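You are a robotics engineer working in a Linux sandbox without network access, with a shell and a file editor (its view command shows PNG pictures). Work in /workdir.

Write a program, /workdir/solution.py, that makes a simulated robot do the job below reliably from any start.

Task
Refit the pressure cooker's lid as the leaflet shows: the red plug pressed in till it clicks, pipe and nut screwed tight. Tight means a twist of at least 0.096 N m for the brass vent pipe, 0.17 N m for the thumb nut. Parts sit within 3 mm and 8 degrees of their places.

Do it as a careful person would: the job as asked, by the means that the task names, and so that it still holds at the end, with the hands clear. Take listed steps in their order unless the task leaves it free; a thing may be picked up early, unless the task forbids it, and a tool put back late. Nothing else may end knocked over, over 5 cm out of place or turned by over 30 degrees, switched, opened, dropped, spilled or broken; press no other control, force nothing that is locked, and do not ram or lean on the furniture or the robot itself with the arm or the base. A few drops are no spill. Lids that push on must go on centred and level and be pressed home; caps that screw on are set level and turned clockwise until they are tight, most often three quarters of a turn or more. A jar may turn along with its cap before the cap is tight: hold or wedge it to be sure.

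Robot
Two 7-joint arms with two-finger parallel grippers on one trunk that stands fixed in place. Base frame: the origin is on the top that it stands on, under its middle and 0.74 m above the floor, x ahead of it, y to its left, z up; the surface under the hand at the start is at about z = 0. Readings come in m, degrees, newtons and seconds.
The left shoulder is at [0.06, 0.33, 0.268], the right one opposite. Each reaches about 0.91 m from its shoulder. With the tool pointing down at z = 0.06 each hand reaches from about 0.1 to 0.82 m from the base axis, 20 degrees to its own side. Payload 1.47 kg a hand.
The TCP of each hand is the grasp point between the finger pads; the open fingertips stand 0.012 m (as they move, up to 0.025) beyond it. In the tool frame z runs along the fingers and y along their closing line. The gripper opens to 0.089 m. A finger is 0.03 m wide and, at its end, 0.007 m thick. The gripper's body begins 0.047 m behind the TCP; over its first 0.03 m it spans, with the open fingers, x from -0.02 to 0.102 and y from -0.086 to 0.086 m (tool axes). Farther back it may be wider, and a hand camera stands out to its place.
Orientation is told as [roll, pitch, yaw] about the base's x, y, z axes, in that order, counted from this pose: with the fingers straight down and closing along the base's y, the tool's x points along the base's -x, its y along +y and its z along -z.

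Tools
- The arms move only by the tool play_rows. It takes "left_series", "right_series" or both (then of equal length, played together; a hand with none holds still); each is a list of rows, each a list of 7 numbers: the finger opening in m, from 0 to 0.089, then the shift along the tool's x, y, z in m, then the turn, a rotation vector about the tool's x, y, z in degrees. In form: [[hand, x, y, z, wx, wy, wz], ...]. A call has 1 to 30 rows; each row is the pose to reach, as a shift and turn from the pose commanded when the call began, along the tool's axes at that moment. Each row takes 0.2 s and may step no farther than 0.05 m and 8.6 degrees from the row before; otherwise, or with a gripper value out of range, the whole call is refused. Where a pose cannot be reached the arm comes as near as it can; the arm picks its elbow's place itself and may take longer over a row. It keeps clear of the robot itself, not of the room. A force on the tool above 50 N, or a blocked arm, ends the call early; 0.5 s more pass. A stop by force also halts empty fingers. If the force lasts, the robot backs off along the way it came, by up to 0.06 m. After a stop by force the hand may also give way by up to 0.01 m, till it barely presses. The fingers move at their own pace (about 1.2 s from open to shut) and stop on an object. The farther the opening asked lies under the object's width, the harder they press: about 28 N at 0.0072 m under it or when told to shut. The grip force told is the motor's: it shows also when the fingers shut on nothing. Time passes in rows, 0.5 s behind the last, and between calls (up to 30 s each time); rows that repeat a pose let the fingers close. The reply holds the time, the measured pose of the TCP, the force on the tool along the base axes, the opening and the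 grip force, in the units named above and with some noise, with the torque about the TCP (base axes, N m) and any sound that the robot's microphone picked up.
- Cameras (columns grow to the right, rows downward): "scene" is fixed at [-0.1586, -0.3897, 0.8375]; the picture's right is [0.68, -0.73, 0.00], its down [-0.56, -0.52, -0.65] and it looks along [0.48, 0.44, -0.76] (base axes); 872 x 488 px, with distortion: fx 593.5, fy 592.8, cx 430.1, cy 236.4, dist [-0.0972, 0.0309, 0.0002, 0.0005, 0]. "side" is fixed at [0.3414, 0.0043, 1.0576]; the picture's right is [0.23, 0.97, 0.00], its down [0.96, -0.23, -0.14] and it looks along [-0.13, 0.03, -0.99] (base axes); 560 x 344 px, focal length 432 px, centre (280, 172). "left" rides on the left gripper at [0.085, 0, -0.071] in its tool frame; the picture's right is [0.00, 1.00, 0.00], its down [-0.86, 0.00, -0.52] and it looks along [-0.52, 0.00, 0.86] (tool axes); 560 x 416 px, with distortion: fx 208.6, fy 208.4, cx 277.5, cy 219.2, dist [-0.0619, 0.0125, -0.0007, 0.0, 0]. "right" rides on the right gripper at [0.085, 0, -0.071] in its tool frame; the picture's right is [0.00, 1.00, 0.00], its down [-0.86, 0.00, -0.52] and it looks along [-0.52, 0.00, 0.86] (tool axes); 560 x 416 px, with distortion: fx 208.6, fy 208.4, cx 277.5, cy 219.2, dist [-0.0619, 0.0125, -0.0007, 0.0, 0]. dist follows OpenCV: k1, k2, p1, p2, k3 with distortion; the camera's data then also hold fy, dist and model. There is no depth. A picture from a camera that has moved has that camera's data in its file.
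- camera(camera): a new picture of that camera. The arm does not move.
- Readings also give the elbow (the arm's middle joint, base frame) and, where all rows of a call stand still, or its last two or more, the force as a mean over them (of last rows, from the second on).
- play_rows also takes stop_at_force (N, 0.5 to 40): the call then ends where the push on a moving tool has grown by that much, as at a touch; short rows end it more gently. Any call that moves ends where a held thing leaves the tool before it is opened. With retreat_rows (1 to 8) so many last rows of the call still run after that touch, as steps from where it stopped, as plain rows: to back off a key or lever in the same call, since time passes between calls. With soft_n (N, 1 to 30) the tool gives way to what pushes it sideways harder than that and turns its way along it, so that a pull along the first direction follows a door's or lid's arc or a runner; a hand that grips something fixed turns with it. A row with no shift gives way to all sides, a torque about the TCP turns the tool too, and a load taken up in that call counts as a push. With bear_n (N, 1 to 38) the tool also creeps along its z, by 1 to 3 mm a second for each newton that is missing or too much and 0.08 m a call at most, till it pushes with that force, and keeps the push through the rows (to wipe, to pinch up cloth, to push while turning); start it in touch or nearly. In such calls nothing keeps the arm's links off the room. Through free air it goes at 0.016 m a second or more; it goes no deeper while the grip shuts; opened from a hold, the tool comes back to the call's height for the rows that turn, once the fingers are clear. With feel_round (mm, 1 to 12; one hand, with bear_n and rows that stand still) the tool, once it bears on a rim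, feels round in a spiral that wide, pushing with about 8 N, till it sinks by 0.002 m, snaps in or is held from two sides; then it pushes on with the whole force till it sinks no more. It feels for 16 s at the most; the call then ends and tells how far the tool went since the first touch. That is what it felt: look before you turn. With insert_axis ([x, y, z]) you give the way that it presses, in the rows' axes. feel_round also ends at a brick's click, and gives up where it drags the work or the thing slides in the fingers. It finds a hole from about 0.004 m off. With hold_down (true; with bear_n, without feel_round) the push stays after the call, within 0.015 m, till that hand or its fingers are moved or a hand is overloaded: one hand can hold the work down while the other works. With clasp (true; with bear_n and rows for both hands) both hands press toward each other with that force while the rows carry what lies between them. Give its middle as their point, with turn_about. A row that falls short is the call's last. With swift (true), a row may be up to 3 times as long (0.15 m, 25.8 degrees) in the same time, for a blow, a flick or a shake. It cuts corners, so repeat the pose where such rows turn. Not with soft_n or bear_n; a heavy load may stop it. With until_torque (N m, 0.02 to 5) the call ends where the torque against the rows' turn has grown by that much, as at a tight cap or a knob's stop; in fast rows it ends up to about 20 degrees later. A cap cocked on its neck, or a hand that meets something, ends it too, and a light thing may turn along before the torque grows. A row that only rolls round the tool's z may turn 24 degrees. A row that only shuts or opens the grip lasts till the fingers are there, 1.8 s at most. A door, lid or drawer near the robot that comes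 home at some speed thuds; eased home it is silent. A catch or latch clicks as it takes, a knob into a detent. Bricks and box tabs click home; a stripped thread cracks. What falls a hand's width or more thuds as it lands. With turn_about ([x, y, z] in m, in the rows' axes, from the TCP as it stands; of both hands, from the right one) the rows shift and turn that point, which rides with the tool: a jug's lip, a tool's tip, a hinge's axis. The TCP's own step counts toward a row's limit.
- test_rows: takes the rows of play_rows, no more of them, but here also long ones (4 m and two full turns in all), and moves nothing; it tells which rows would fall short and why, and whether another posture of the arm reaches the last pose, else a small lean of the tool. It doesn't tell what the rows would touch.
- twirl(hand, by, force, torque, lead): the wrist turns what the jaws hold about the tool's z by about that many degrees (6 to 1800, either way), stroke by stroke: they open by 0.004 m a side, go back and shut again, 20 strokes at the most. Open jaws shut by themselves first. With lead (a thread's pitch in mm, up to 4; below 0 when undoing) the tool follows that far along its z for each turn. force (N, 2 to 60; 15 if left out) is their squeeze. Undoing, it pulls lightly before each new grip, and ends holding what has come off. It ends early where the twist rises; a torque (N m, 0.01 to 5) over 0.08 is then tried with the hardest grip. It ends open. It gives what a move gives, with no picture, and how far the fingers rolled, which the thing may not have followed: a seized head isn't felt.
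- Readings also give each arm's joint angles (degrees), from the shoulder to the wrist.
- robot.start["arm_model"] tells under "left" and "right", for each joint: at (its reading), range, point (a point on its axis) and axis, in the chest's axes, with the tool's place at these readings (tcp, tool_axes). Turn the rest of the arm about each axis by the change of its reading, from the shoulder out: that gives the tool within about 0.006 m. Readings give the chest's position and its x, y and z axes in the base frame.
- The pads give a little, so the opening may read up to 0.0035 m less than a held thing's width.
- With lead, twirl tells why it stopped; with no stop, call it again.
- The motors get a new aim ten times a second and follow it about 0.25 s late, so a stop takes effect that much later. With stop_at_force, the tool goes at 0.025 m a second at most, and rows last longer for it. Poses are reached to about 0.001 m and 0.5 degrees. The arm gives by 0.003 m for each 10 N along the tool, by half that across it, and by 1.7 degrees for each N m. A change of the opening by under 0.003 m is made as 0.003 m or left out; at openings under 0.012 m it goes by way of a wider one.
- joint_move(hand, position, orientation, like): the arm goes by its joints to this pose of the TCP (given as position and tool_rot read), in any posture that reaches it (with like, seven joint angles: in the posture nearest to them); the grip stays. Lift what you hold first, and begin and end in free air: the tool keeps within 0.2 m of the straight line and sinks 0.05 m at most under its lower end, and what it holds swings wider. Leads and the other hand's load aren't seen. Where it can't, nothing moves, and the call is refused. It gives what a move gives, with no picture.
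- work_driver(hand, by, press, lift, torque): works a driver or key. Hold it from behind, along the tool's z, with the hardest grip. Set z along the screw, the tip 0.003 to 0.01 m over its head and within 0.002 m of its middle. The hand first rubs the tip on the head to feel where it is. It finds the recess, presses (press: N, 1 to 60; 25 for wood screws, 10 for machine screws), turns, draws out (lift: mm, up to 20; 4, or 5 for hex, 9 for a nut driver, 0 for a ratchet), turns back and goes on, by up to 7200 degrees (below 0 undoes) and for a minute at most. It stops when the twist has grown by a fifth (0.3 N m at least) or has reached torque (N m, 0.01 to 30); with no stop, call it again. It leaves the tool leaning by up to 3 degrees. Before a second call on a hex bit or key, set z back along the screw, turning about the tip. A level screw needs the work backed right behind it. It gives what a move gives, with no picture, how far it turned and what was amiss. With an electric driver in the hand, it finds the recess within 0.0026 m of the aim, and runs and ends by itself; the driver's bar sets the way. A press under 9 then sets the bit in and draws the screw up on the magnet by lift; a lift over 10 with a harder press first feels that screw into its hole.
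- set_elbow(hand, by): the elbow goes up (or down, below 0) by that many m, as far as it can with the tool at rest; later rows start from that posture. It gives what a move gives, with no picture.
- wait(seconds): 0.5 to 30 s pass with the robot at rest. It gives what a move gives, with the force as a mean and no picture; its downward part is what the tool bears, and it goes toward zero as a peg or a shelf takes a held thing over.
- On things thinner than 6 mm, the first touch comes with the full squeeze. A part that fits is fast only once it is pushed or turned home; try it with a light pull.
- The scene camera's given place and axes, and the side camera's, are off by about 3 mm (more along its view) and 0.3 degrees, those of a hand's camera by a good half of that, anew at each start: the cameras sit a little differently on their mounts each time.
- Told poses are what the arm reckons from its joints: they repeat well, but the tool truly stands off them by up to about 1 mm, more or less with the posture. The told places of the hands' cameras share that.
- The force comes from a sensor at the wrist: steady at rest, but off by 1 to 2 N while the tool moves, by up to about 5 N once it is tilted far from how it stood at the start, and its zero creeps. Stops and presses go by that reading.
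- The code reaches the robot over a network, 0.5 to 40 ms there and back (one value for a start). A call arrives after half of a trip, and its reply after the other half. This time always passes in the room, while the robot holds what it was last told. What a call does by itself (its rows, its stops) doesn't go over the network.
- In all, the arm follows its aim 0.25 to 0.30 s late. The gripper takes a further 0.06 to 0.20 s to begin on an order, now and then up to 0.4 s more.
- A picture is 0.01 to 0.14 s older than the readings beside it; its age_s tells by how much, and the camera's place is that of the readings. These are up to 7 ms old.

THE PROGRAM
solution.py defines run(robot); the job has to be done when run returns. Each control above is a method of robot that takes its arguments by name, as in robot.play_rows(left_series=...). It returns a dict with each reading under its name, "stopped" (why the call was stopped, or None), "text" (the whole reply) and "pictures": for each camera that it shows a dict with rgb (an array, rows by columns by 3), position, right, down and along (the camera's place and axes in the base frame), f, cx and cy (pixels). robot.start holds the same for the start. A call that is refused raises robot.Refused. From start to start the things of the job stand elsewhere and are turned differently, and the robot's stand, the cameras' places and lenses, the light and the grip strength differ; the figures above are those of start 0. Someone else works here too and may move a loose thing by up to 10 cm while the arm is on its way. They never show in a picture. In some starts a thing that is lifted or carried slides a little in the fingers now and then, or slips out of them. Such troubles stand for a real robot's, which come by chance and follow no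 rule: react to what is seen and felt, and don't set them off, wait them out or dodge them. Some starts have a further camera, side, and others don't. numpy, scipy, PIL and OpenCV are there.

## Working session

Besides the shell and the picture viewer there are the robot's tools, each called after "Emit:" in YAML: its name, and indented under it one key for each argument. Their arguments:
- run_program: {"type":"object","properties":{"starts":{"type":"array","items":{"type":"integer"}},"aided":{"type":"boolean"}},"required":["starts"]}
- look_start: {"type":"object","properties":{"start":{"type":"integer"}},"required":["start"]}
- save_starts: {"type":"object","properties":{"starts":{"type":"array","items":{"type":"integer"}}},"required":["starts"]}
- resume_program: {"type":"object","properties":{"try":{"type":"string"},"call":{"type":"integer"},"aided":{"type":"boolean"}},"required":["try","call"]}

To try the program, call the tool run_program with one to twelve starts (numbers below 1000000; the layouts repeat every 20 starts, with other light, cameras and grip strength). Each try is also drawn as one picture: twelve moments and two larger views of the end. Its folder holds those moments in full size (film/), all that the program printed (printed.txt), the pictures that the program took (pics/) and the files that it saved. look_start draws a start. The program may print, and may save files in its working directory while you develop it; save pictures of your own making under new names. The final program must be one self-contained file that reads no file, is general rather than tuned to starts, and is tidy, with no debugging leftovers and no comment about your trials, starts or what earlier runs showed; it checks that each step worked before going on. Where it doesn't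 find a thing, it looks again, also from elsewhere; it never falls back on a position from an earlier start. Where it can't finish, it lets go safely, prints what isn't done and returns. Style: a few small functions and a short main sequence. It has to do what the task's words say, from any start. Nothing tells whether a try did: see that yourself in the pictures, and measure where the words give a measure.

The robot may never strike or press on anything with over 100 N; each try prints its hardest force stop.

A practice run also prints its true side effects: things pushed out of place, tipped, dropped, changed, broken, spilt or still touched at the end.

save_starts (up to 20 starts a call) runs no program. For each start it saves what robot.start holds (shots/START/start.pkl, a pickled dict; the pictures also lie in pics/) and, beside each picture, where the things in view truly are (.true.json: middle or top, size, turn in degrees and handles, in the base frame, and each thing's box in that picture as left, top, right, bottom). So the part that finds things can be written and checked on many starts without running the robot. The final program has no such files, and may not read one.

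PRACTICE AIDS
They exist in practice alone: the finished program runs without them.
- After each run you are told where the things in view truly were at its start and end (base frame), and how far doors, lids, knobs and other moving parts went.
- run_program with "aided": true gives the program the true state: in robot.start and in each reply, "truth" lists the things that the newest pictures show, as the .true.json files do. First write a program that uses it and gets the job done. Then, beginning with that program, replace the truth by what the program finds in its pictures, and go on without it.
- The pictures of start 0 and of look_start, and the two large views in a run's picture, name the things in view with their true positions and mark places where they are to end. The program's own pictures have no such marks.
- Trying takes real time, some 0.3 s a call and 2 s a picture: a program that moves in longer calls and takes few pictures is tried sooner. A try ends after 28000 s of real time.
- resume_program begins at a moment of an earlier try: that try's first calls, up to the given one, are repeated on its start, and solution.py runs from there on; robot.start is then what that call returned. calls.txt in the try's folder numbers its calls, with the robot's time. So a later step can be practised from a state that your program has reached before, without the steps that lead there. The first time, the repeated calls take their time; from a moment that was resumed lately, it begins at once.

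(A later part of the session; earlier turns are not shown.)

```bash
cd /workdir && cat mk.sh && wc -l p1.py p2.py p3.py p4.py dbg.py && cat p1.py
```

```text
#!/bin/bash
cat "$@" > solution.py
  193 p1.py
  361 p2.py
  269 p3.py
  383 p4.py
   90 dbg.py
 1296 total
"""Refit the pressure cooker's lid: plug, pin, vent pipe, weight, handle and thumb nut.

Lengths are in metres and angles in degrees. A pose, of a hand or of a thing,
is [x, y, z, yaw, pitch] in the base frame.
"""
from collections import namedtuple
from functools import partial
from itertools import islice, product

import cv2
import numpy as np
from scipy import ndimage
from scipy.spatial.transform import Rotation


class Setback(Exception):
    """A step did not work out; it may be tried again after a new look."""


# ---------------------------------------------------------------- geometry

def axes(pose):
    return Rotation.from_euler('yz', [pose[4], pose[3]], degrees=True).as_matrix()


def placed(points, pose):
    """Points given in a pose's own frame, in the base frame."""
    return np.asarray(points) @ axes(pose).T + pose[:3]


def shifted(pose, offset):
    """The pose moved along its own axes."""
    return np.r_[placed(offset, pose), pose[3:]]


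def raised(pose, by):
    return pose + np.array([0, 0, by, 0, 0])


def turned(pose, by):
    return pose + np.array([0, 0, 0, by, 0])


def carried(grip, part, goal):
    """The hand's pose that brings a part, gripped as given, to a goal pose."""
    return np.r_[placed((grip[:3] - part[:3]) @ axes(part), goal), grip[3:] + goal[3:] - part[3:]]


def wrap(angle):
    return (angle + 180) % 360 - 180


def steps(start, end, reach=0.04, turn=7.5):
    """Poses on the straight way from start to end, a row apart."""
    way = end - start
    count = int(max(np.linalg.norm(way[:3]) / reach, np.hypot(*way[3:]) / turn)) + 1
    return list(np.linspace(start, end, count + 1)[1:])


# -------------------------------------------------------------------- hands

TOOL = np.array([-1, 1, -1])    # the tool's axes in those of a hand's pose
TIP = 0.025                     # fingertips beyond the TCP
PARK = (0.3, 0.62, 0.35)
PARK_JOINTS = [-50, -20, 0, 117, 0, 83, 0]


class Hand:
    def __init__(self, robot, name):
        self.robot, self.name = robot, name
        self.side = 1 if name == 'left' else -1
        start = robot.start
        self.base = np.add(start['arm_model'][name]['point'][0], start['chest position'])[:2]
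        self.mount = np.zeros(6)    # correction of the camera's place, once measured
        self.load = None            # points of the held part in the hand's frame
        self.sounds = ''
        self.read(start)
        self.gap = min(self.width, 0.089)

    def bearing(self, point):
        return np.degrees(np.arctan2(point[1] - self.base[1], point[0] - self.base[0]))

    def wound(self, pose, near=0):
        """The pose with the yaw that the wrist reaches nearest to this much off its middle."""
        middle = self.bearing(pose) + 180 + near
        return np.r_[pose[:3], middle + wrap(pose[3] - middle), pose[4]]

    def twist(self, pose):
        return pose[3] - self.bearing(pose) - 180

    def read(self, reply, expected=None):
        """Take in a reply. The commanded pose is tracked, as single readings scatter about it."""
        value = lambda key: np.array(reply[f'{self.name}_{key}'], float)
        position, angles = value('position'), value('tool_rot')
        turn = Rotation.from_euler('xyz', angles, degrees=True)
        self.pose = self.wound(np.r_[position, angles[2], angles[1]],
                               self.side * value('joint angles')[6])
        self.width, self.force, self.moment = value('finger_gap'), value('wrist_force'), value('moment')
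        self.sounds += str(reply.get('heard') or '')
        self.aim = position, turn
        if expected is not None and np.linalg.norm(position - expected[:3]) < 0.004:
            meant = Rotation.from_matrix(axes(expected))
            self.aim = (expected[:3] + 0.35 * (position - expected[:3]),
                        meant * Rotation.from_rotvec(0.35 * (meant.inv() * turn).as_rotvec()))
        return reply['stopped'] if 'stopped' in reply else None

    def series(self, poses):
        position, back = self.aim[0], self.aim[1].inv()
        rows, last = [], np.zeros(3)
        for pose in poses:
            turn = (back * Rotation.from_matrix(axes(pose))).as_rotvec(degrees=True)
            other_way = turn * (1 - 360 / max(np.linalg.norm(turn), 1))
            last = min(turn, other_way, key=lambda t: np.linalg.norm(t - last))
            rows.append([self.gap, *TOOL * back.apply(pose[:3] - position), *TOOL * last])
        return {f'{self.name}_series': np.array(rows).tolist()}

    def can_follow(self, legs):
        """Whether the arm reaches all along the way, clear of the robot itself."""
        stride = -(-sum(map(len, legs)) // (30 - len(legs)))
        sparse = [pose for leg in legs for pose in leg[::-stride][::-1]]
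        try:
            return 'every row is in reach' in self.robot.test_rows(**self.series(sparse))['text']
        except self.robot.Refused:
            return False

    def follow(self, poses, **options):
        """Play the poses; returns why the arm stopped early, if it did."""
        for first in range(0, len(poses), 20):
            chunk = poses[first:first + 20]
            reply = self.robot.play_rows(**self.series(chunk), **options)
            stop = self.read(reply, None if reply['stopped'] else chunk[-1])
            if stop:
                return stop

    def move(self, legs):
        """Go through free air, leg by leg."""
        for leg in legs:
            miss = lambda: np.linalg.norm(self.pose[:3] - leg[-1][:3])
            stop = self.follow(leg)
            if not stop and miss() > 0.003:
                stop = self.follow(steps(self.pose, leg[-1]))
            if stop or miss() > 0.01:
                raise Setback(f'the {self.name} hand did not get through: {stop or "out of reach"}')

    def go(self, pose):
        self.move([steps(self.pose, pose)])

    def settle(self, pose):
        """Go to a pose and correct what the joints leave over."""
        for _ in range(3):
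            self.move([steps(self.pose, pose) + [pose]])
            if np.linalg.norm(self.pose[:2] - pose[:2]) < 0.0004:
                break

    def feel(self, pose, force=3):
        """Go slowly toward a pose; true if something was touched on the way."""
        return bool(self.follow(steps(self.pose, pose, 0.004), stop_at_force=force))

    def roll(self, turns, **options):
        """Rows on the spot, turned clockwise by these angles."""
        rows = [[self.gap, 0, 0, 0, 0, 0, float(turn)] for turn in turns]
        return self.read(self.robot.play_rows(**{f'{self.name}_series': rows}, **options))

    def grip(self, gap):
        self.gap = float(gap)
        self.roll([0])

    def swing(self, start, end):
        """Poses from start to end on an arc about the arm's own base."""
        polar = lambda p: np.r_[np.linalg.norm(p[:2] - self.base), np.radians(self.bearing(p)), p[2:]]
        count = len(steps(start, end, 0.028))
        return [np.r_[self.base + p[0] * np.array([np.cos(p[1]), np.sin(p[1])]), p[2:]]
                for p in np.linspace(polar(start), polar(end), count + 1)[1:]]

    def parking(self):
        place = np.multiply(PARK, [1, self.side, 1])
        return np.r_[place, self.bearing(place) + 180, 0]

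    def parked(self):
        return np.linalg.norm(self.pose[:3] - self.parking()[:3]) < 0.02

    def straighten(self):
        """Give the parked arm its plain posture again."""
        place = self.parking()
        try:
            self.read(self.robot.joint_move(hand=self.name, position=place[:3].tolist(), like=PARK_JOINTS,
                                            orientation=[0, 0, float(wrap(place[3]))]))
        except self.robot.Refused:
            pass

    def picture(self):
        self.read(self.robot.wait(seconds=0.5), np.r_[self.aim[0], self.pose[3:]])
        return self.robot.camera(camera=self.name)['pictures'][self.name]
```

```bash
cd /workdir && cat p2.py
```

```text
def box(x, y, z, spacing=0.009):
    """Points that fill a box, given by its ranges."""
    ticks = [np.linspace(a, b, int(abs(b - a) / spacing) + 2) for a, b in (x, y, z)]
    return np.array(list(product(*ticks)))


def finger_boxes(gap):
    """Pads and links of both fingers, in the hand's frame (x away from its camera, z up)."""
    g = gap / 2
    one = [box((-0.015, 0.015), (g, g + 0.007), (-TIP, -0.012)),
           box((-0.016, 0.016), (g, g + 0.014), (-0.012, 0.012)),
           box((-0.019, 0.019), (g, g + 0.027), (0.012, 0.035)),
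           box((-0.022, 0.022), (0.6 * g, g + 0.044), (0.035, 0.075), 0.02)]
    return one + [points * [1, -1, 1] for points in one]


HAND_BODY = np.concatenate([box((-0.042, 0.042), (-0.066, 0.066), (0.075, 0.17), 0.025),
                            box((-0.108, -0.04), (-0.018, 0.018), (0.062, 0.11), 0.02),
                            box((0.04, 0.06), (-0.024, 0.024), (0.082, 0.13), 0.025),
                            box((-0.05, 0.05), (-0.05, 0.05), (0.17, 0.31), 0.035)])


# ------------------------------------------------------------------- things

def ring(x, y, z, radius, count):
    """A level circle as edge pieces: each a point and one a little farther along."""
    angle = np.linspace(0, 2 * np.pi, count, endpoint=False)[:, None] + [0, 0.01]
    return np.stack([x + radius * np.cos(angle), y + radius * np.sin(angle), z + 0 * angle], -1)


def polyline(corners, z, spacing=0.003):
    """A level line through these corners, as edge pieces."""
    pieces = []
    for a, b in zip(corners, corners[1:]):
        a, b = np.r_[a, z], np.r_[b, z]
        share = np.linspace(0, 1, int(np.linalg.norm(b - a) / spacing) + 3)[1:-1, None] + [0, 0.001]
        pieces.append(a + share[..., None] * (b - a))
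    return np.concatenate(pieces)


def barrel_edges(radius, low, high, eye):
    """The edges of a cylinder about z that show to an eye."""
    near, far = (high, low) if eye[2] > (low + high) / 2 else (low, high)
    facing = np.arctan2(eye[1], eye[0])
    limb = np.arccos(min(radius / np.hypot(*eye[:2]), 0.99))
    at = lambda a, z: np.stack(np.broadcast_arrays(radius * np.cos(a), radius * np.sin(a), z), -1)
    heights = np.linspace(low, high, 7)[1:-1, None] + [0, 0.0001]
    return np.concatenate([ring(0, 0, near, radius, 28),
                           at(facing + np.linspace(-limb, limb, 10)[:, None] + [0, 0.01], far),
                           at(facing - limb, heights), at(facing + limb, heights)])


class Shape:
    """A round thing's form about its own middle.

    barrels: (radius, from, to, colour), with heights from the foot.
    glossy: only the upper side shows the colour; the rest mirrors the table.
    """
    attitudes = [(0, [0]), (90, range(0, 360, 15))]     # pitches of rest, with the yaws to try
    facings = ()                                        # turns that only the edges tell apart

    def __init__(self, height, barrels, glossy=False):
        self.height, self.glossy, self.colour = height, glossy, max(barrels)[3]
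        self.foot = np.array([0, 0, -height / 2])
        self.barrels = [(r, a - height / 2, b - height / 2) for r, a, b, _ in barrels]
        self.solids = [(np.r_[ring(0, 0, a, r, 16), ring(0, 0, b, r, 16)][:, 0] + self.foot, colour)
                       for r, a, b, colour in barrels]

    points = property(lambda self: np.concatenate([points for points, _ in self.solids]))
    size = property(lambda self: np.ptp(self.points, axis=0).max())
    radius = property(lambda self: self.points[:, 1].max())

    def rest(self, pitch):
        """Height of the middle over what it stands or lies on."""
        return self.radius if pitch == 90 else self.height / 2

    def edges(self, pose, eye):
        """Edge pieces in the base frame; those that the thing itself hides have no length."""
        eye = (eye - pose[:3]) @ axes(pose)
        pieces = np.concatenate([barrel_edges(*barrel, eye) for barrel in self.barrels])
        rays = pieces[:, :1] + np.outer([0.001, 0.002, 0.004, 0.007, 0.011, 0.016], eye / np.linalg.norm(eye))
        out, z = np.hypot(rays[..., 0], rays[..., 1]), rays[..., 2]
        hidden = np.any([(out < r - 0.0005) & (a < z) & (z < b) for r, a, b in self.barrels], axis=(0, 2))
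        pieces[hidden, 1] = pieces[hidden, 0]
        return placed(pieces, pose)


class Handle(Shape):
    attitudes = [(0, range(0, 180, 5))]
    facings = (0, 180)

    def __init__(self):
        super().__init__(0.016, [(0.0165, 0, 0.016, 'dull')], True)
        half = [(-0.0815, 0.014), (-0.0285, 0.014), (0.066, 0.0165), (0.076, 0.0135), (0.0815, 0.006)]
        outline = half + [(x, -y) for x, y in half[::-1]] + half[:1]
        self.solids = [(np.concatenate([polyline(outline, z, 0.01)[:, 0] for z in (-0.008, 0.008)]), 'dull')]
        self.marks = np.concatenate([polyline(outline, 0.008)]
                                    + [ring(x, 0, 0.008, 0.0037, 20) for x in (-0.0705, -0.0435)])

    def edges(self, pose, eye):
        return placed(self.marks, pose)


# seat: the part's foot on the lid. proud: how much higher it sits before it is pressed or screwed.
# depth: how far it goes into or onto its seat. bite: the fingertips' height over its foot.
Part = namedtuple('Part', 'seat proud depth width bite torque', defaults=[0])
PARTS = {
    'plug': Part((-0.036, -0.03, 0.028), 0.001, 0.008, 0.018, 0.0095),
    'pin': Part((-0.036, 0.03, 0.027), 0, 0.009, 0.013, 0.0115),
    'pipe': Part((0, 0, 0.028), 0.005, 0.008, 0.0186, 0.0115, 0.096),
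    'weight': Part((0, 0, 0.05), 0, 0.015, 0.029, 0.015),
    'handle': Part((0.1135, 0, 0.03), 0, 0.03, 0.028, 0.003),
    'nut': Part((0.07, 0, 0.046), 0.006, 0.014, 0.025, 0.003, 0.17),
}
SHAPES = {
    'plug': Shape(0.019, [(0.0047, 0.0012, 0.008, 'red'), (0.009, 0.008, 0.0178, 'red')]),
    'pin': Shape(0.021, [(0.003, 0.0005, 0.009, 'grey'), (0.0065, 0.009, 0.0205, 'gold')]),
    'pipe': Shape(0.037, [(0.004, 0.0005, 0.0095, 'gold'), (0.0093, 0.0095, 0.0205, 'gold'),
                          (0.003, 0.0205, 0.037, 'gold')]),
    'weight': Shape(0.032, [(0.013, 0, 0.015, None), (0.0143, 0.015, 0.0276, 'black'),
                            (0.0108, 0.0276, 0.032, 'black')]),
    'handle': Handle(),
    'nut': Shape(0.014, [(0.0125, 0, 0.014, 'bright'), (0.0037, 0.0139, 0.014, 'bright')], True),
}
STUD = Shape(0.012, [(0.003, 0, 0.012, 'bright')])
LID_TOP = 0.0265


class Lid(Shape):
    """The lid, with the parts that are seated on it by now."""
    attitudes = [(0, [0])]
    facings = np.arange(0, 360, 1.5)
    bare_seats = {
        'plug': ring(-0.036, -0.03, 0.036, 0.011, 24), 'pin': ring(-0.036, 0.03, 0.036, 0.008, 24),
        'pipe': ring(0, 0, 0.036, 0.011, 24),
        'handle': polyline([(0.0345, -0.0135), (0.088, -0.0135), (0.088, 0.0135), (0.0345, 0.0135),
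                            (0.0345, -0.0135)], 0.03)}
    posts = [ring(0.043, 0, 0.044, 0.003, 8), ring(0.07, 0, 0.06, 0.003, 8), *bare_seats.values()]

    def __init__(self, seated):
        super().__init__(LID_TOP, [(0.09, 0, 0.012, 'grey'), (0.074, 0.012, LID_TOP, 'grey')], True)
        self.rims = np.r_[ring(0, 0, 0.012, 0.09, 90), ring(0, 0, LID_TOP, 0.074, 90)]
        self.seated = seated

    def seat(self, name, pose):
        return shifted(pose, PARTS[name].seat + self.foot - SHAPES[name].foot)

    def stud(self, pose):
        return shifted(pose, (0.07, 0, 0.054) + self.foot)

    def edges(self, pose, eye):
        pieces = [placed(self.rims + self.foot, pose), STUD.edges(self.stud(pose), eye)]
        for name, marks in self.bare_seats.items():
            if name not in self.seated:
                pieces.append(placed(marks + self.foot, pose))
            elif name != 'pipe':
                droop = np.array([0, 0, -0.0022, 0, 5]) * (name == 'handle')
                pieces.append(SHAPES[name].edges(self.seat(name, pose) + droop, eye))
        return np.concatenate(pieces)


# ------------------------------------------------------------------- vision

def ramp(value, zero, one):
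    return np.clip((value - zero) / (one - zero), 0, 1).astype(np.float32)


def colour_masks(rgb):
    """How much each pixel shows each colour, judged against the blue table."""
    light = np.log(cv2.GaussianBlur(rgb.astype(np.float32), (0, 0), 0.6) + 6)
    blue = light[..., 2] - light[..., 0]
    table = np.median(light[blue > np.percentile(blue, 88) - 0.15], axis=0)
    red, green, blue = np.moveaxis(light - table, 2, 0)
    warm, reddish = ramp(red - blue, 0.55, 0.85), ramp(red - green, 0.7, 0.95)
    bare = ramp(red - blue, 0.3, 0.15)
    grey = (1 - bare) * (1 - warm)
    return {'table': bare, 'grey': grey, 'red': reddish,
            'gold': warm * (1 - reddish) * ramp(green - blue, 0.2, 0.8),
            'dull': grey * ramp(green, 0.4, 0.15), 'bright': grey * ramp(green, -0.85, -0.45),
            'black': np.maximum(grey * ramp(green, -0.05, -0.35), ramp(green, -0.7, -1) * (1 - warm))}


class View:
    """A picture from a hand's camera, without what the hidden solids cover."""

    def __init__(self, picture, mount, hidden=()):
        self.picture = picture
        self.mounted(mount)
        self.image = cv2.GaussianBlur(np.sqrt(picture['rgb'].astype(np.float32)), (0, 0), 0.6)
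        self.masks = colour_masks(picture['rgb'])
        self.open = np.ones(self.image.shape[:2], np.float32)
        self.open[int(0.88 * len(self.open)):] = 0
        for points in hidden:
            hull = cv2.convexHull(self.pixels(points).round().astype(np.int32))
            cv2.fillConvexPoly(self.open, hull, 0)
            cv2.polylines(self.open, [hull], True, 0, 3)

    def mounted(self, mount):
        """Correct the camera's told place by a shift and a turn along its own axes."""
        u, _, v = np.linalg.svd(np.transpose([self.picture[k] for k in ('right', 'down', 'along')]))
        self.eye = self.picture['position'] + u @ v @ mount[:3]
        self.axes = u @ v @ Rotation.from_rotvec(mount[3:]).as_matrix()

    def pixels(self, points):
        lens = self.picture
        k1, k2, p1, p2, k3 = lens.get('dist', np.zeros(5))
        seen = (points - self.eye) @ self.axes
        x, y = np.moveaxis(np.clip(seen[..., :2] / np.maximum(seen[..., 2:], 1e-3), -2.5, 2.5), -1, 0)
        r = x * x + y * y
        scale = 1 + r * (k1 + r * (k2 + r * k3))
        return np.stack([lens['cx'] + lens['f'] * (x * scale + 2 * p1 * x * y + p2 * (r + 2 * x * x)),
                         lens['cy'] + lens.get('fy', lens['f']) * (y * scale + p1 * (r + 2 * y * y)
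                                                                   + 2 * p2 * x * y)], -1)

    def sample(self, colour, points):
        """The colour's share at these points, and whether they are in sight."""
        where = self.pixels(points).astype(np.float32)
        in_sight = cv2.remap(self.open, where, None, cv2.INTER_LINEAR)
        return cv2.remap(self.masks[colour], where, None, cv2.INTER_LINEAR) * in_sight, in_sight

    def edges(self, pieces, reach):
        """For each edge piece: its normal, where along it the picture's edge lies, how clear
        that is, and whether the piece is in sight."""
        ends = self.pixels(pieces)
        normal = (ends[:, 1] - ends[:, 0])[:, ::-1] * [1, -1]
        normal /= np.linalg.norm(normal, axis=1)[:, None] + 1e-12
        across = np.arange(-reach - 1, reach + 1.1, 0.25)
        where = (ends[:, :1] + across[:, None] * normal[:, None]).astype(np.float32)
        profile = cv2.remap(self.image, where, None, cv2.INTER_CUBIC, borderMode=cv2.BORDER_REPLICATE)
        step = np.linalg.norm(profile[:, 4:] - profile[:, :-4], axis=2)
        before, here, after, across = step[:, :-2], step[:, 1:-1], step[:, 2:], across[3:-3]
        peaks = here * (here >= before) * (here > after)
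        best = np.arange(len(ends)), np.argmax(peaks * np.exp(-(across / reach) ** 2), axis=1)
        fine = (before - after)[best] / ((before + after - 2 * here)[best] - 1e-6)
        offset = across[best[1]] + np.clip(fine / 8, -0.25, 0.25)
        in_sight = cv2.remap(self.open, where, None, cv2.INTER_NEAREST).min(axis=1)
        clearness = np.minimum(peaks[best] / 0.6, 1) * in_sight
        return normal, np.sum(normal * ends[:, 0], axis=1) + offset, clearness, in_sight


def level_grid(xs, ys, z):
    return np.stack(np.broadcast_arrays(xs[:, None], ys, z), -1)


def stencils(shape, pose, view, cell, size=64):
    """Weights, by colour, that favour the thing's colours inside its outline and not around it."""
    inside, whole, stem = np.zeros((3, size, size), np.uint8)
    for points, colour in shape.solids:
        points = placed(points, pose)
        rays = points - view.eye
        flat = ((view.eye + rays * (pose[2] - view.eye[2]) / rays[:, 2:] - pose[:3]) / cell)[:, 1::-1]
        flat = (16 * (flat + size // 2)).astype(np.int32)
        upper = points[:, 2] > points[:, 2].mean() - (0.0001 if shape.glossy else 1)
        fill = lambda image, corners: cv2.fillConvexPoly(image, cv2.convexHull(corners), 255, cv2.LINE_AA, 4)
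        if colour == shape.colour:
            fill(whole, flat)
            fill(inside, flat[upper])
        elif colour:
            fill(stem, flat)
    thinned = lambda image: sum(cv2.erode(image, np.ones((2, 2)), anchor=(k, k)) / 2 for k in (0, 1))
    around = cv2.dilate(whole, cv2.getStructuringElement(cv2.MORPH_ELLIPSE, (7, 7))) - whole
    inside, stem = thinned(inside), thinned(cv2.subtract(stem, whole))
    area = max(inside.sum(), 1)
    weights = {'grey': stem / area / 2, 'table': -stem / area / 2} if stem.any() else {}
    return {**weights, shape.colour: inside / area - around / max(around.sum(), 1)}


def match(shape, views, spot, floor, pitch, yaws):
    """The score (up to 1) and pose of the best fit of a thing's outline near a spot."""
    cell = (1.15 * shape.size + 0.05) / 64
    span, z = np.arange(-44, 44) * cell, floor + shape.rest(pitch)
    grid = level_grid(spot[0] + span, spot[1] + span, z)
    patches = {(view, colour): view.sample(colour, grid)[0]
               for view in views for colour in (shape.colour, 'grey', 'table')}
    found = []
    for yaw in yaws:
        pose = np.r_[spot, z, yaw, pitch]
        scores = sum(cv2.matchTemplate(patches[view, colour], np.float32(weights), cv2.TM_CCORR)
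                     for view in views for colour, weights in stencils(shape, pose, view, cell).items())
        pose[:2] += (np.array(np.unravel_index(scores.argmax(), scores.shape)) - 12) * cell
        found.append((scores.max() / len(views), pose))
    return best_of(found)


def best_of(found):
    return max(found, key=lambda entry: entry[0], default=(0, None))


def fit_edges(views, edges_for, start, reaches=(5, 3, 2, 1.5, 1.2), stiffness=0):
    """Fit parameters so that edges_for(parameters, view) lie on the pictures' edges.
    The stiffness holds parameters toward zero."""
    pixels = lambda x: np.concatenate([view.pixels(edges_for(x, view)[:, 0]) for view in views])
    x = np.array(start, float)
    for reach in reaches:
        normal, at, weight, _ = map(np.concatenate, zip(*(view.edges(edges_for(x, view), reach) for view in views)))
        here, step = pixels(x), 0 * x
        motion = np.stack([(pixels(x + nudge) - here) / 1e-6 for nudge in 1e-6 * np.eye(len(x))], -1)
        slopes, miss = np.einsum('ni,nip->np', normal, motion), at - np.sum(normal * here, axis=1)
        damping = np.diag(1e-5 * np.sum(motion ** 2, axis=(0, 1)) + 1e-6 + stiffness)
        for _ in range(10):
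            trusted = slopes.T * weight ** 2 / (1 + (4 * (miss - slopes @ step) / reach) ** 2)
            step = np.linalg.solve(trusted @ slopes + damping, trusted @ miss - stiffness * x)
        x += step
    return x


def agreement(shape, pose, views):
    """The share of a thing's edges that the pictures show where the pose has them."""
    shares = []
    for view in views:
        pieces = shape.edges(pose, view.eye)
        normal, at, weight, in_sight = view.edges(pieces, 2)
        miss = np.sum(normal * view.pixels(pieces[:, 0]), axis=1) - at
        shares.append(np.mean((weight * np.exp(-miss ** 2) + 0.4 * (1 - in_sight))[normal.any(axis=1)]))
    return np.mean(shares)


def refine(shape, views, pose):
    """The pose fitted to the pictures' edges; for lid and handle also the way they point."""
    turns = len(shape.facings) or pose[4] == 90
    posed = lambda x: np.array([x[0], x[1], pose[2], x[2] if turns else pose[3], pose[4]])
    fit = lambda x: posed(fit_edges(views, lambda x, view: shape.edges(posed(x), view.eye), x[[0, 1, 3]]))
    quality = lambda guess: agreement(shape, guess, views)
    centred = fit(pose)
    guesses = sorted((turned(centred, by) for by in shape.facings), key=quality)[-2:]
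    return max(map(fit, guesses), key=quality, default=centred)


def measure(shape, views, spot, floor, likely_pitch):
    """How well (up to 1) and in which pose the pictures show a thing near a spot."""
    sees = lambda view: view.sample('table', np.array([[[*spot, floor + 0.01]]]))[1][0, 0] > 0.5
    views, found = sorted(filter(sees, views), key=lambda view: np.linalg.norm(view.eye[:2] - spot))[:4], []
    for pitch, yaws in shape.attitudes if views else []:
        score, pose = match(shape, views, spot, floor, pitch, yaws)
        if score > 0.3:
            pose = refine(shape, views[:3], pose)
            score = 0.7 * score + 0.3 * agreement(shape, pose, views[:3]) - 0.05 * (pitch != likely_pitch)
            found.append((score, pose))
    return best_of(found)


def offset(shape, view, pose, frame, reach):
    """How far a thing is off a pose, along the x and y of a frame and within this reach of each."""
    posed = lambda x: np.r_[pose[:3] + axes(frame)[:, :2] @ x, pose[3:]]
    start = max(product(*(np.arange(-most, most + 1e-6, 0.0008) for most in reach)),
                key=lambda x: agreement(shape, posed(x), [view]))
    return fit_edges([view], lambda x, view: shape.edges(posed(x), view.eye), start, (2, 1.5))


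def measure_mount(shape, views, pose):
    """How the camera truly sits on the hand, and a thing's pose, from views of it from several sides."""
    posed = lambda x: np.array([x[0], x[1], pose[2], x[2], 0])

    def edges_for(x, view):
        view.mounted(x[3:])
        return shape.edges(posed(x), view.eye)
    x = fit_edges(views, edges_for, np.r_[pose[[0, 1, 3]], np.zeros(6)], (8, 5, 3, 2, 1.5, 1.2),
                  np.r_[np.zeros(6), np.full(3, 1e4)])
    return x[3:], posed(x)
```

```bash
cd /workdir && cat p3.py
```

```text
# -------------------------------------------------------------------- table

CELL = 0.0025
GROUND = level_grid(np.arange(-0.2, 0.8, CELL), np.arange(-0.75, 0.75, CELL), 0)
SURE = 0.45     # the score from which a thing counts as found


def post(x, y, radius, top):
    return ring(x, y, top, radius, 16)[:, 0]


TRUNK = [post(0, 0, 0.057, 0.07), post(0, 0, 0.02, 1)]
BRACKET = box((-0.13, 0.077), (-0.026, 0.026), (0.113, 0.113))


def cells(points):
    index = ((points[..., :2] - GROUND[0, 0, :2]) / CELL).round().astype(np.int32)
    return tuple(np.moveaxis(np.clip(index, 0, np.subtract(GROUND.shape[:2], 1)), -1, 0))


def disk(radius):
    return cv2.getStructuringElement(cv2.MORPH_ELLIPSE, (2 * round(radius / CELL) + 1,) * 2)


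def footprint(points, margin=0):
    hull = cv2.convexHull(np.stack(cells(points)[::-1], -1).astype(np.int32))
    return cv2.dilate(cv2.fillConvexPoly(np.zeros(GROUND.shape[:2], np.uint8), hull, 1), disk(margin)) > 0


class Table:
    """Where the top is bare, where the things are and which are on the lid by now."""

    def __init__(self, hands):
        self.bare = np.zeros(GROUND.shape[:2], bool)
        self.columns = TRUNK + [post(*hand.base, 0.068, 0.07) for hand in hands]
        self.things, self.seated = {}, []
        self.lid = Lid(self.seated)
        self.shapes = {**SHAPES, 'lid': self.lid}

    def seat(self, name):
        return self.lid.seat(name, self.things['lid'])

    def outlines(self, *without):
        """The solids of all known things but these, of the lid's bosses and of the robot, as points."""
        poses, solids = dict(self.things), list(self.columns)
        if 'lid' in poses:
            poses.update({name: self.seat(name) for name in self.seated})
            solids += [placed(marks[:, 0] + self.lid.foot, poses['lid']) for marks in self.lid.posts]
        return solids + [placed(points, pose) for name, pose in poses.items() if name not in without
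                         for points, _ in self.shapes[name].solids]

    def learn(self, views, afresh=False):
        self.bare &= not afresh
        for view in views:
            self.bare |= view.sample('table', GROUND)[0] > 0.6

    def beyond(self):
        """How far each cell lies behind the front of the leaflet or the wall."""
        covered = cv2.morphologyEx(np.uint8(~self.bare), cv2.MORPH_CLOSE, disk(0.005))
        covered = cv2.morphologyEx(covered, cv2.MORPH_OPEN, disk(0.022)) * (GROUND[..., 0] > 0.3)
        labels = ndimage.label(covered)[0]
        return CELL * np.cumsum(np.maximum.accumulate(labels == labels[-1, 0]), axis=0)

    def heights(self, without=None):
        behind = self.beyond()
        front = GROUND[np.argmax(behind[:, np.abs(GROUND[0, :, 1]) < 0.3] > 0, axis=0).min(), 0, 0]
        clutter = cv2.morphologyEx(np.uint8(~self.bare), cv2.MORPH_OPEN, disk(CELL))
        heights = np.maximum(0.02 * clutter, np.minimum(0.01 * (behind > 0) + 1.5 * behind, 0.28))
        heights[GROUND[..., 0] > front + 0.19] = 1
        for points in self.outlines(without) + [BRACKET]:
            heights = np.maximum(heights, footprint(points) * points[:, 2].max())
        return heights.astype(np.float32)

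    def floor(self, name, spots):
        """The height on which a thing would rest at these spots."""
        if name == 'lid':
            return 0
        return LID_TOP * (np.linalg.norm(spots[..., :2] - self.things['lid'][:2], axis=-1) < 0.074)

    def likely_spots(self, name, views):
        """Where the views show patches of a thing's colour and size that nothing else explains."""
        shape = self.shapes[name]
        allowed = footprint(GROUND[self.bare]) & (GROUND[..., 0] > 0) & ((self.beyond() == 0) | (name == 'lid'))
        for points in self.outlines(name, 'lid'):
            allowed &= ~footprint(points, 0.006)
        grid = GROUND[::2, ::2].copy()
        grid[..., 2] = self.floor(name, grid) + shape.height / 2
        share, in_sight = np.sum([view.sample(shape.colour, grid) for view in views], axis=0)
        votes, scale = share / (in_sight + 0.5), (shape.radius + shape.size / 4) / (3 * CELL)
        blobs = ndimage.gaussian_filter(votes, 0.7 * scale) - ndimage.gaussian_filter(votes, 2 * scale)
        blobs *= (blobs == ndimage.maximum_filter(blobs, 5)) * allowed[::2, ::2]
        return grid.reshape(-1, 3)[np.argsort(-blobs, axis=None)[:5], :2]

    def find(self, name, views):
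        """Look for a thing where it was last seen, then all over; true if it was found."""
        shape, last, score = self.shapes[name], self.things.pop(name, None), 0
        if last is not None:
            score, pose = measure(shape, views, last[:2], last[2] - shape.rest(last[4]), last[4])
        if score < SURE:
            score, pose = best_of(measure(shape, views, spot, self.floor(name, spot), 90 * (name == 'pipe'))
                                  for spot in self.likely_spots(name, views))
        if score >= SURE:
            self.things[name] = pose
            self.bare |= footprint(placed(shape.points, pose), 0.012)
        return name in self.things

    def free_spots(self, hand, name):
        """Places where this hand could put a part down and take it up well, the best first."""
        heights = self.heights(name)
        heights[footprint(placed(SHAPES['handle'].points, self.seat('handle')))] += 0.03
        room, headroom = (CELL * ndimage.distance_transform_edt(heights <= z)[::12, ::12] for z in (0, 0.068))
        spots = GROUND[::12, ::12, :2]
        away = lambda point: np.linalg.norm(spots - point[:2], axis=2)
        cost = (away(self.things['lid']) + 0.5 * away(self.things.get(name, hand.pose))
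                + 2 * np.abs(away(hand.base) - 0.33)
                + 8 * np.maximum(0.05 + SHAPES[name].size / 2 - room, 0) + 4 * np.maximum(0.15 - headroom, 0))
        usable = room > 0.015 + SHAPES[name].size / 2
        return spots[usable][np.argsort(cost[usable])]


# ----------------------------------------------------------------- planning

HOVER = 0.075       # how far back from a grip the hand looks at the part
TWIST = 135         # how far the wrist may turn from its middle
# A part's way from where it is to a goal: the grip, the part's width there and the fingers' opening.
Move = namedtuple('Move', 'grip width gap part goal stroke', defaults=[None, 0])


class Space:
    """Tells where a hand has room."""

    def __init__(self, heights):
        self.levels = [cv2.dilate(heights, disk(margin)) for margin in (0.0025, 0.005, 0.01, 0.02)]

    def above(self, points, poses, level, by):
        points = np.concatenate([placed(points, pose) for pose in poses])
        return np.all(points[:, 2] > self.levels[level][cells(points)] + by)

    def room(self, poses, gap):
        """0 if the hand would touch something, up to 4 with ample room."""
        if not self.above(HAND_BODY, poses, 2, 0.008):
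            return 0
        fingers = np.concatenate(finger_boxes(gap))
        return sum(self.above(fingers, poses, level, 0.001) for level in range(4))

    def route(self, hand, start, end, gap, load=None):
        """Legs up, across and down again, as low as is safe; None if there is no way."""
        points = np.concatenate([HAND_BODY, *finger_boxes(gap)] + ([] if load is None else [load]))
        for height in np.arange(0.13, 0.38, 0.04):
            up, over = (np.r_[pose[:2], max(pose[2], height), pose[3:]] for pose in (start, end))
            across = hand.swing(up, over)
            if self.above(points, across, 2, 0.018):
                legs = [steps(start, up), across, steps(over, end)]
                if self.room(legs[2], gap):
                    return [leg for leg, a, b in zip(legs, (start, up, over), (up, over, end)) if np.any(a != b)]


def opening(width):
    return max(width, 0.012) + 0.014


def hover(grip):
    return shifted(grip, [0, 0, HOVER])


def holds(name, pose, centred):
    """Where the fingers' middle may be on a part, with the width that they then span."""
    shape, width = SHAPES[name], PARTS[name].width
    if name == 'handle':
        return [([-0.05, 0, 0], width)] + [([x, 0, 0], 0.031) for x in (0, -0.025, 0.04) if not centred]
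    widest = np.mean(max(shape.barrels)[1:])
    nozzle = [([0, 0, widest + 0.023], 0.006)] * bool(name == 'pipe' and pose[4] == 90)
    return [([0, 0, widest], width)] + nozzle


def plain_grips(name, pose, centred):
    """Grips across a part as it rests: upright and centred, or also leaning and shifted."""
    shape, moves = SHAPES[name], []
    floor, bite, yaws = pose[2] - shape.rest(pose[4]), 0.003, pose[3] + np.array([0, 180])
    if name != 'handle' and pose[4] != 90:
        bite, yaws = PARTS[name].bite, range(0, 360, 15 if centred else 30)
    leans = [(0, 0)] if centred else [(0, 0), (0, 0.009), (0, -0.009), (20, -0.008), (35, -0.008),
                                      (50, -0.008), (-20, 0.008)]
    for (point, width), yaw, (lean, shift) in product(holds(name, pose, centred), yaws, leans):
        level = floor + max(bite, 0.003 + 0.007 * abs(np.sin(np.radians(lean))))
        grip = shifted(np.r_[placed(point, pose)[:2], level, yaw, lean], [shift, 0, TIP])
        if width > 0.01 or not shift:
            moves += [Move(grip, width, gap, pose) for gap in (opening(width), opening(width) - 0.008)]
    return moves


def righting_grips(name, pose):
    """Grips on the top end of a lying part, leaning so that the hand can stand it on its foot."""
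    shape = SHAPES[name]
    along, width, lean = (0.035, 0.006, 50) if name == 'pipe' else (0.0195, PARTS[name].width, 55)
    corner = placed([shape.radius - 0.002, 0, along - shape.height / 2], pose)
    return [Move(shifted(np.r_[corner, pose[3], lean], [-0.015, 0, TIP]), width, opening(width), pose)]


def seat_goals(table, hand, name, move):
    """Ways to hold the part in its seat; for a screw, with the stroke that the wrist has there."""
    seat = raised(table.seat(name), PARTS[name].proud)
    if name == 'handle':
        return [move._replace(goal=seat)]
    facing = lambda twist: np.r_[seat[:3], hand.bearing(seat) + 180 + twist - move.grip[3] + move.part[3], 0]
    strokes = (180, 120, 72) if PARTS[name].torque else (0,)
    return [move._replace(goal=facing(middle + stroke / 2), stroke=stroke)
            for stroke in strokes for middle in (0, 30, -30, 60, -60, 90, -90)]


def resting_goals(table, hand, name, move, pitch):
    """Ways to put the part down on a free spot, with the hand crosswise to the arm."""
    for spot, twist in product(table.free_spots(hand, name)[:60], (90, -90)):
        yaw = hand.bearing(spot) + 180 + twist - move.grip[3] + move.part[3]
        yield move._replace(goal=np.r_[spot, SHAPES[name].rest(pitch), yaw, pitch])


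def held_points(name, move):
    return (placed(SHAPES[name].points, move.part) - move.grip[:3]) @ axes(move.grip)


def delivery(space, hand, name, move, start):
    """Legs that bring a held part from start into its goal, or None."""
    down = hand.wound(carried(move.grip, move.part, move.goal))
    turn = steps(down, turned(down, -move.stroke))
    if max(abs(hand.twist(pose)) for pose in (down, turn[-1])) > TWIST:
        return None
    over = raised(down, HOVER)
    if not space.room(turn + steps(down, over, 0.02) + steps(down, hover(down), 0.02), opening(move.width)):
        return None
    if move.goal[4] == 90 and not ranked(space, hand, righting_grips(name, move.goal)):
        return None
    legs = space.route(hand, start, over, move.width, held_points(name, move))
    return None if legs is None else legs + [steps(over, down), turn]


def ranked(space, hand, moves):
    """Of these grips, the best with room for each way to hold the hand; the very best first."""
    found = []
    for move in moves:
        grip = hand.wound(move.grip)
        room = abs(hand.twist(grip)) <= TWIST and space.room(steps(hover(grip), grip, 0.015), move.gap)
        if room:
            cost = ((0, 2, 1, 0.3, 0)[room] + abs(hand.twist(grip)) / 150 + abs(grip[4]) / 25
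                    + 140 * (opening(move.width) - move.gap) + 20 * np.linalg.norm(grip[:2] - move.part[:2]))
            found.append((cost, move._replace(grip=grip)))
    best = {}
    for _, move in sorted(found, key=lambda entry: entry[0]):
        best.setdefault((*move.grip[3:].round(), move.width), move)
    return list(best.values())


def first_goal(space, hand, name, moves, start, legs=()):
    """The first of these moves that the arm can carry out from start, after the given legs."""
    ways = ((move, delivery(space, hand, name, move, start)) for move in moves)
    for move, way in islice(filter(lambda entry: entry[1], ways), 10):
        if hand.can_follow([*legs, *way]):
            return move


def reachable(space, hand, moves):
    """Those of these grips that the arm can get to, each with the legs there and back up."""
    for move in moves:
        start = hover(move.grip)
        legs = space.route(hand, hand.pose, start, move.gap)
        if legs is not None and hand.can_follow(legs + [steps(start, move.grip)]):
            yield move, legs + [steps(start, move.grip), [start]]
```

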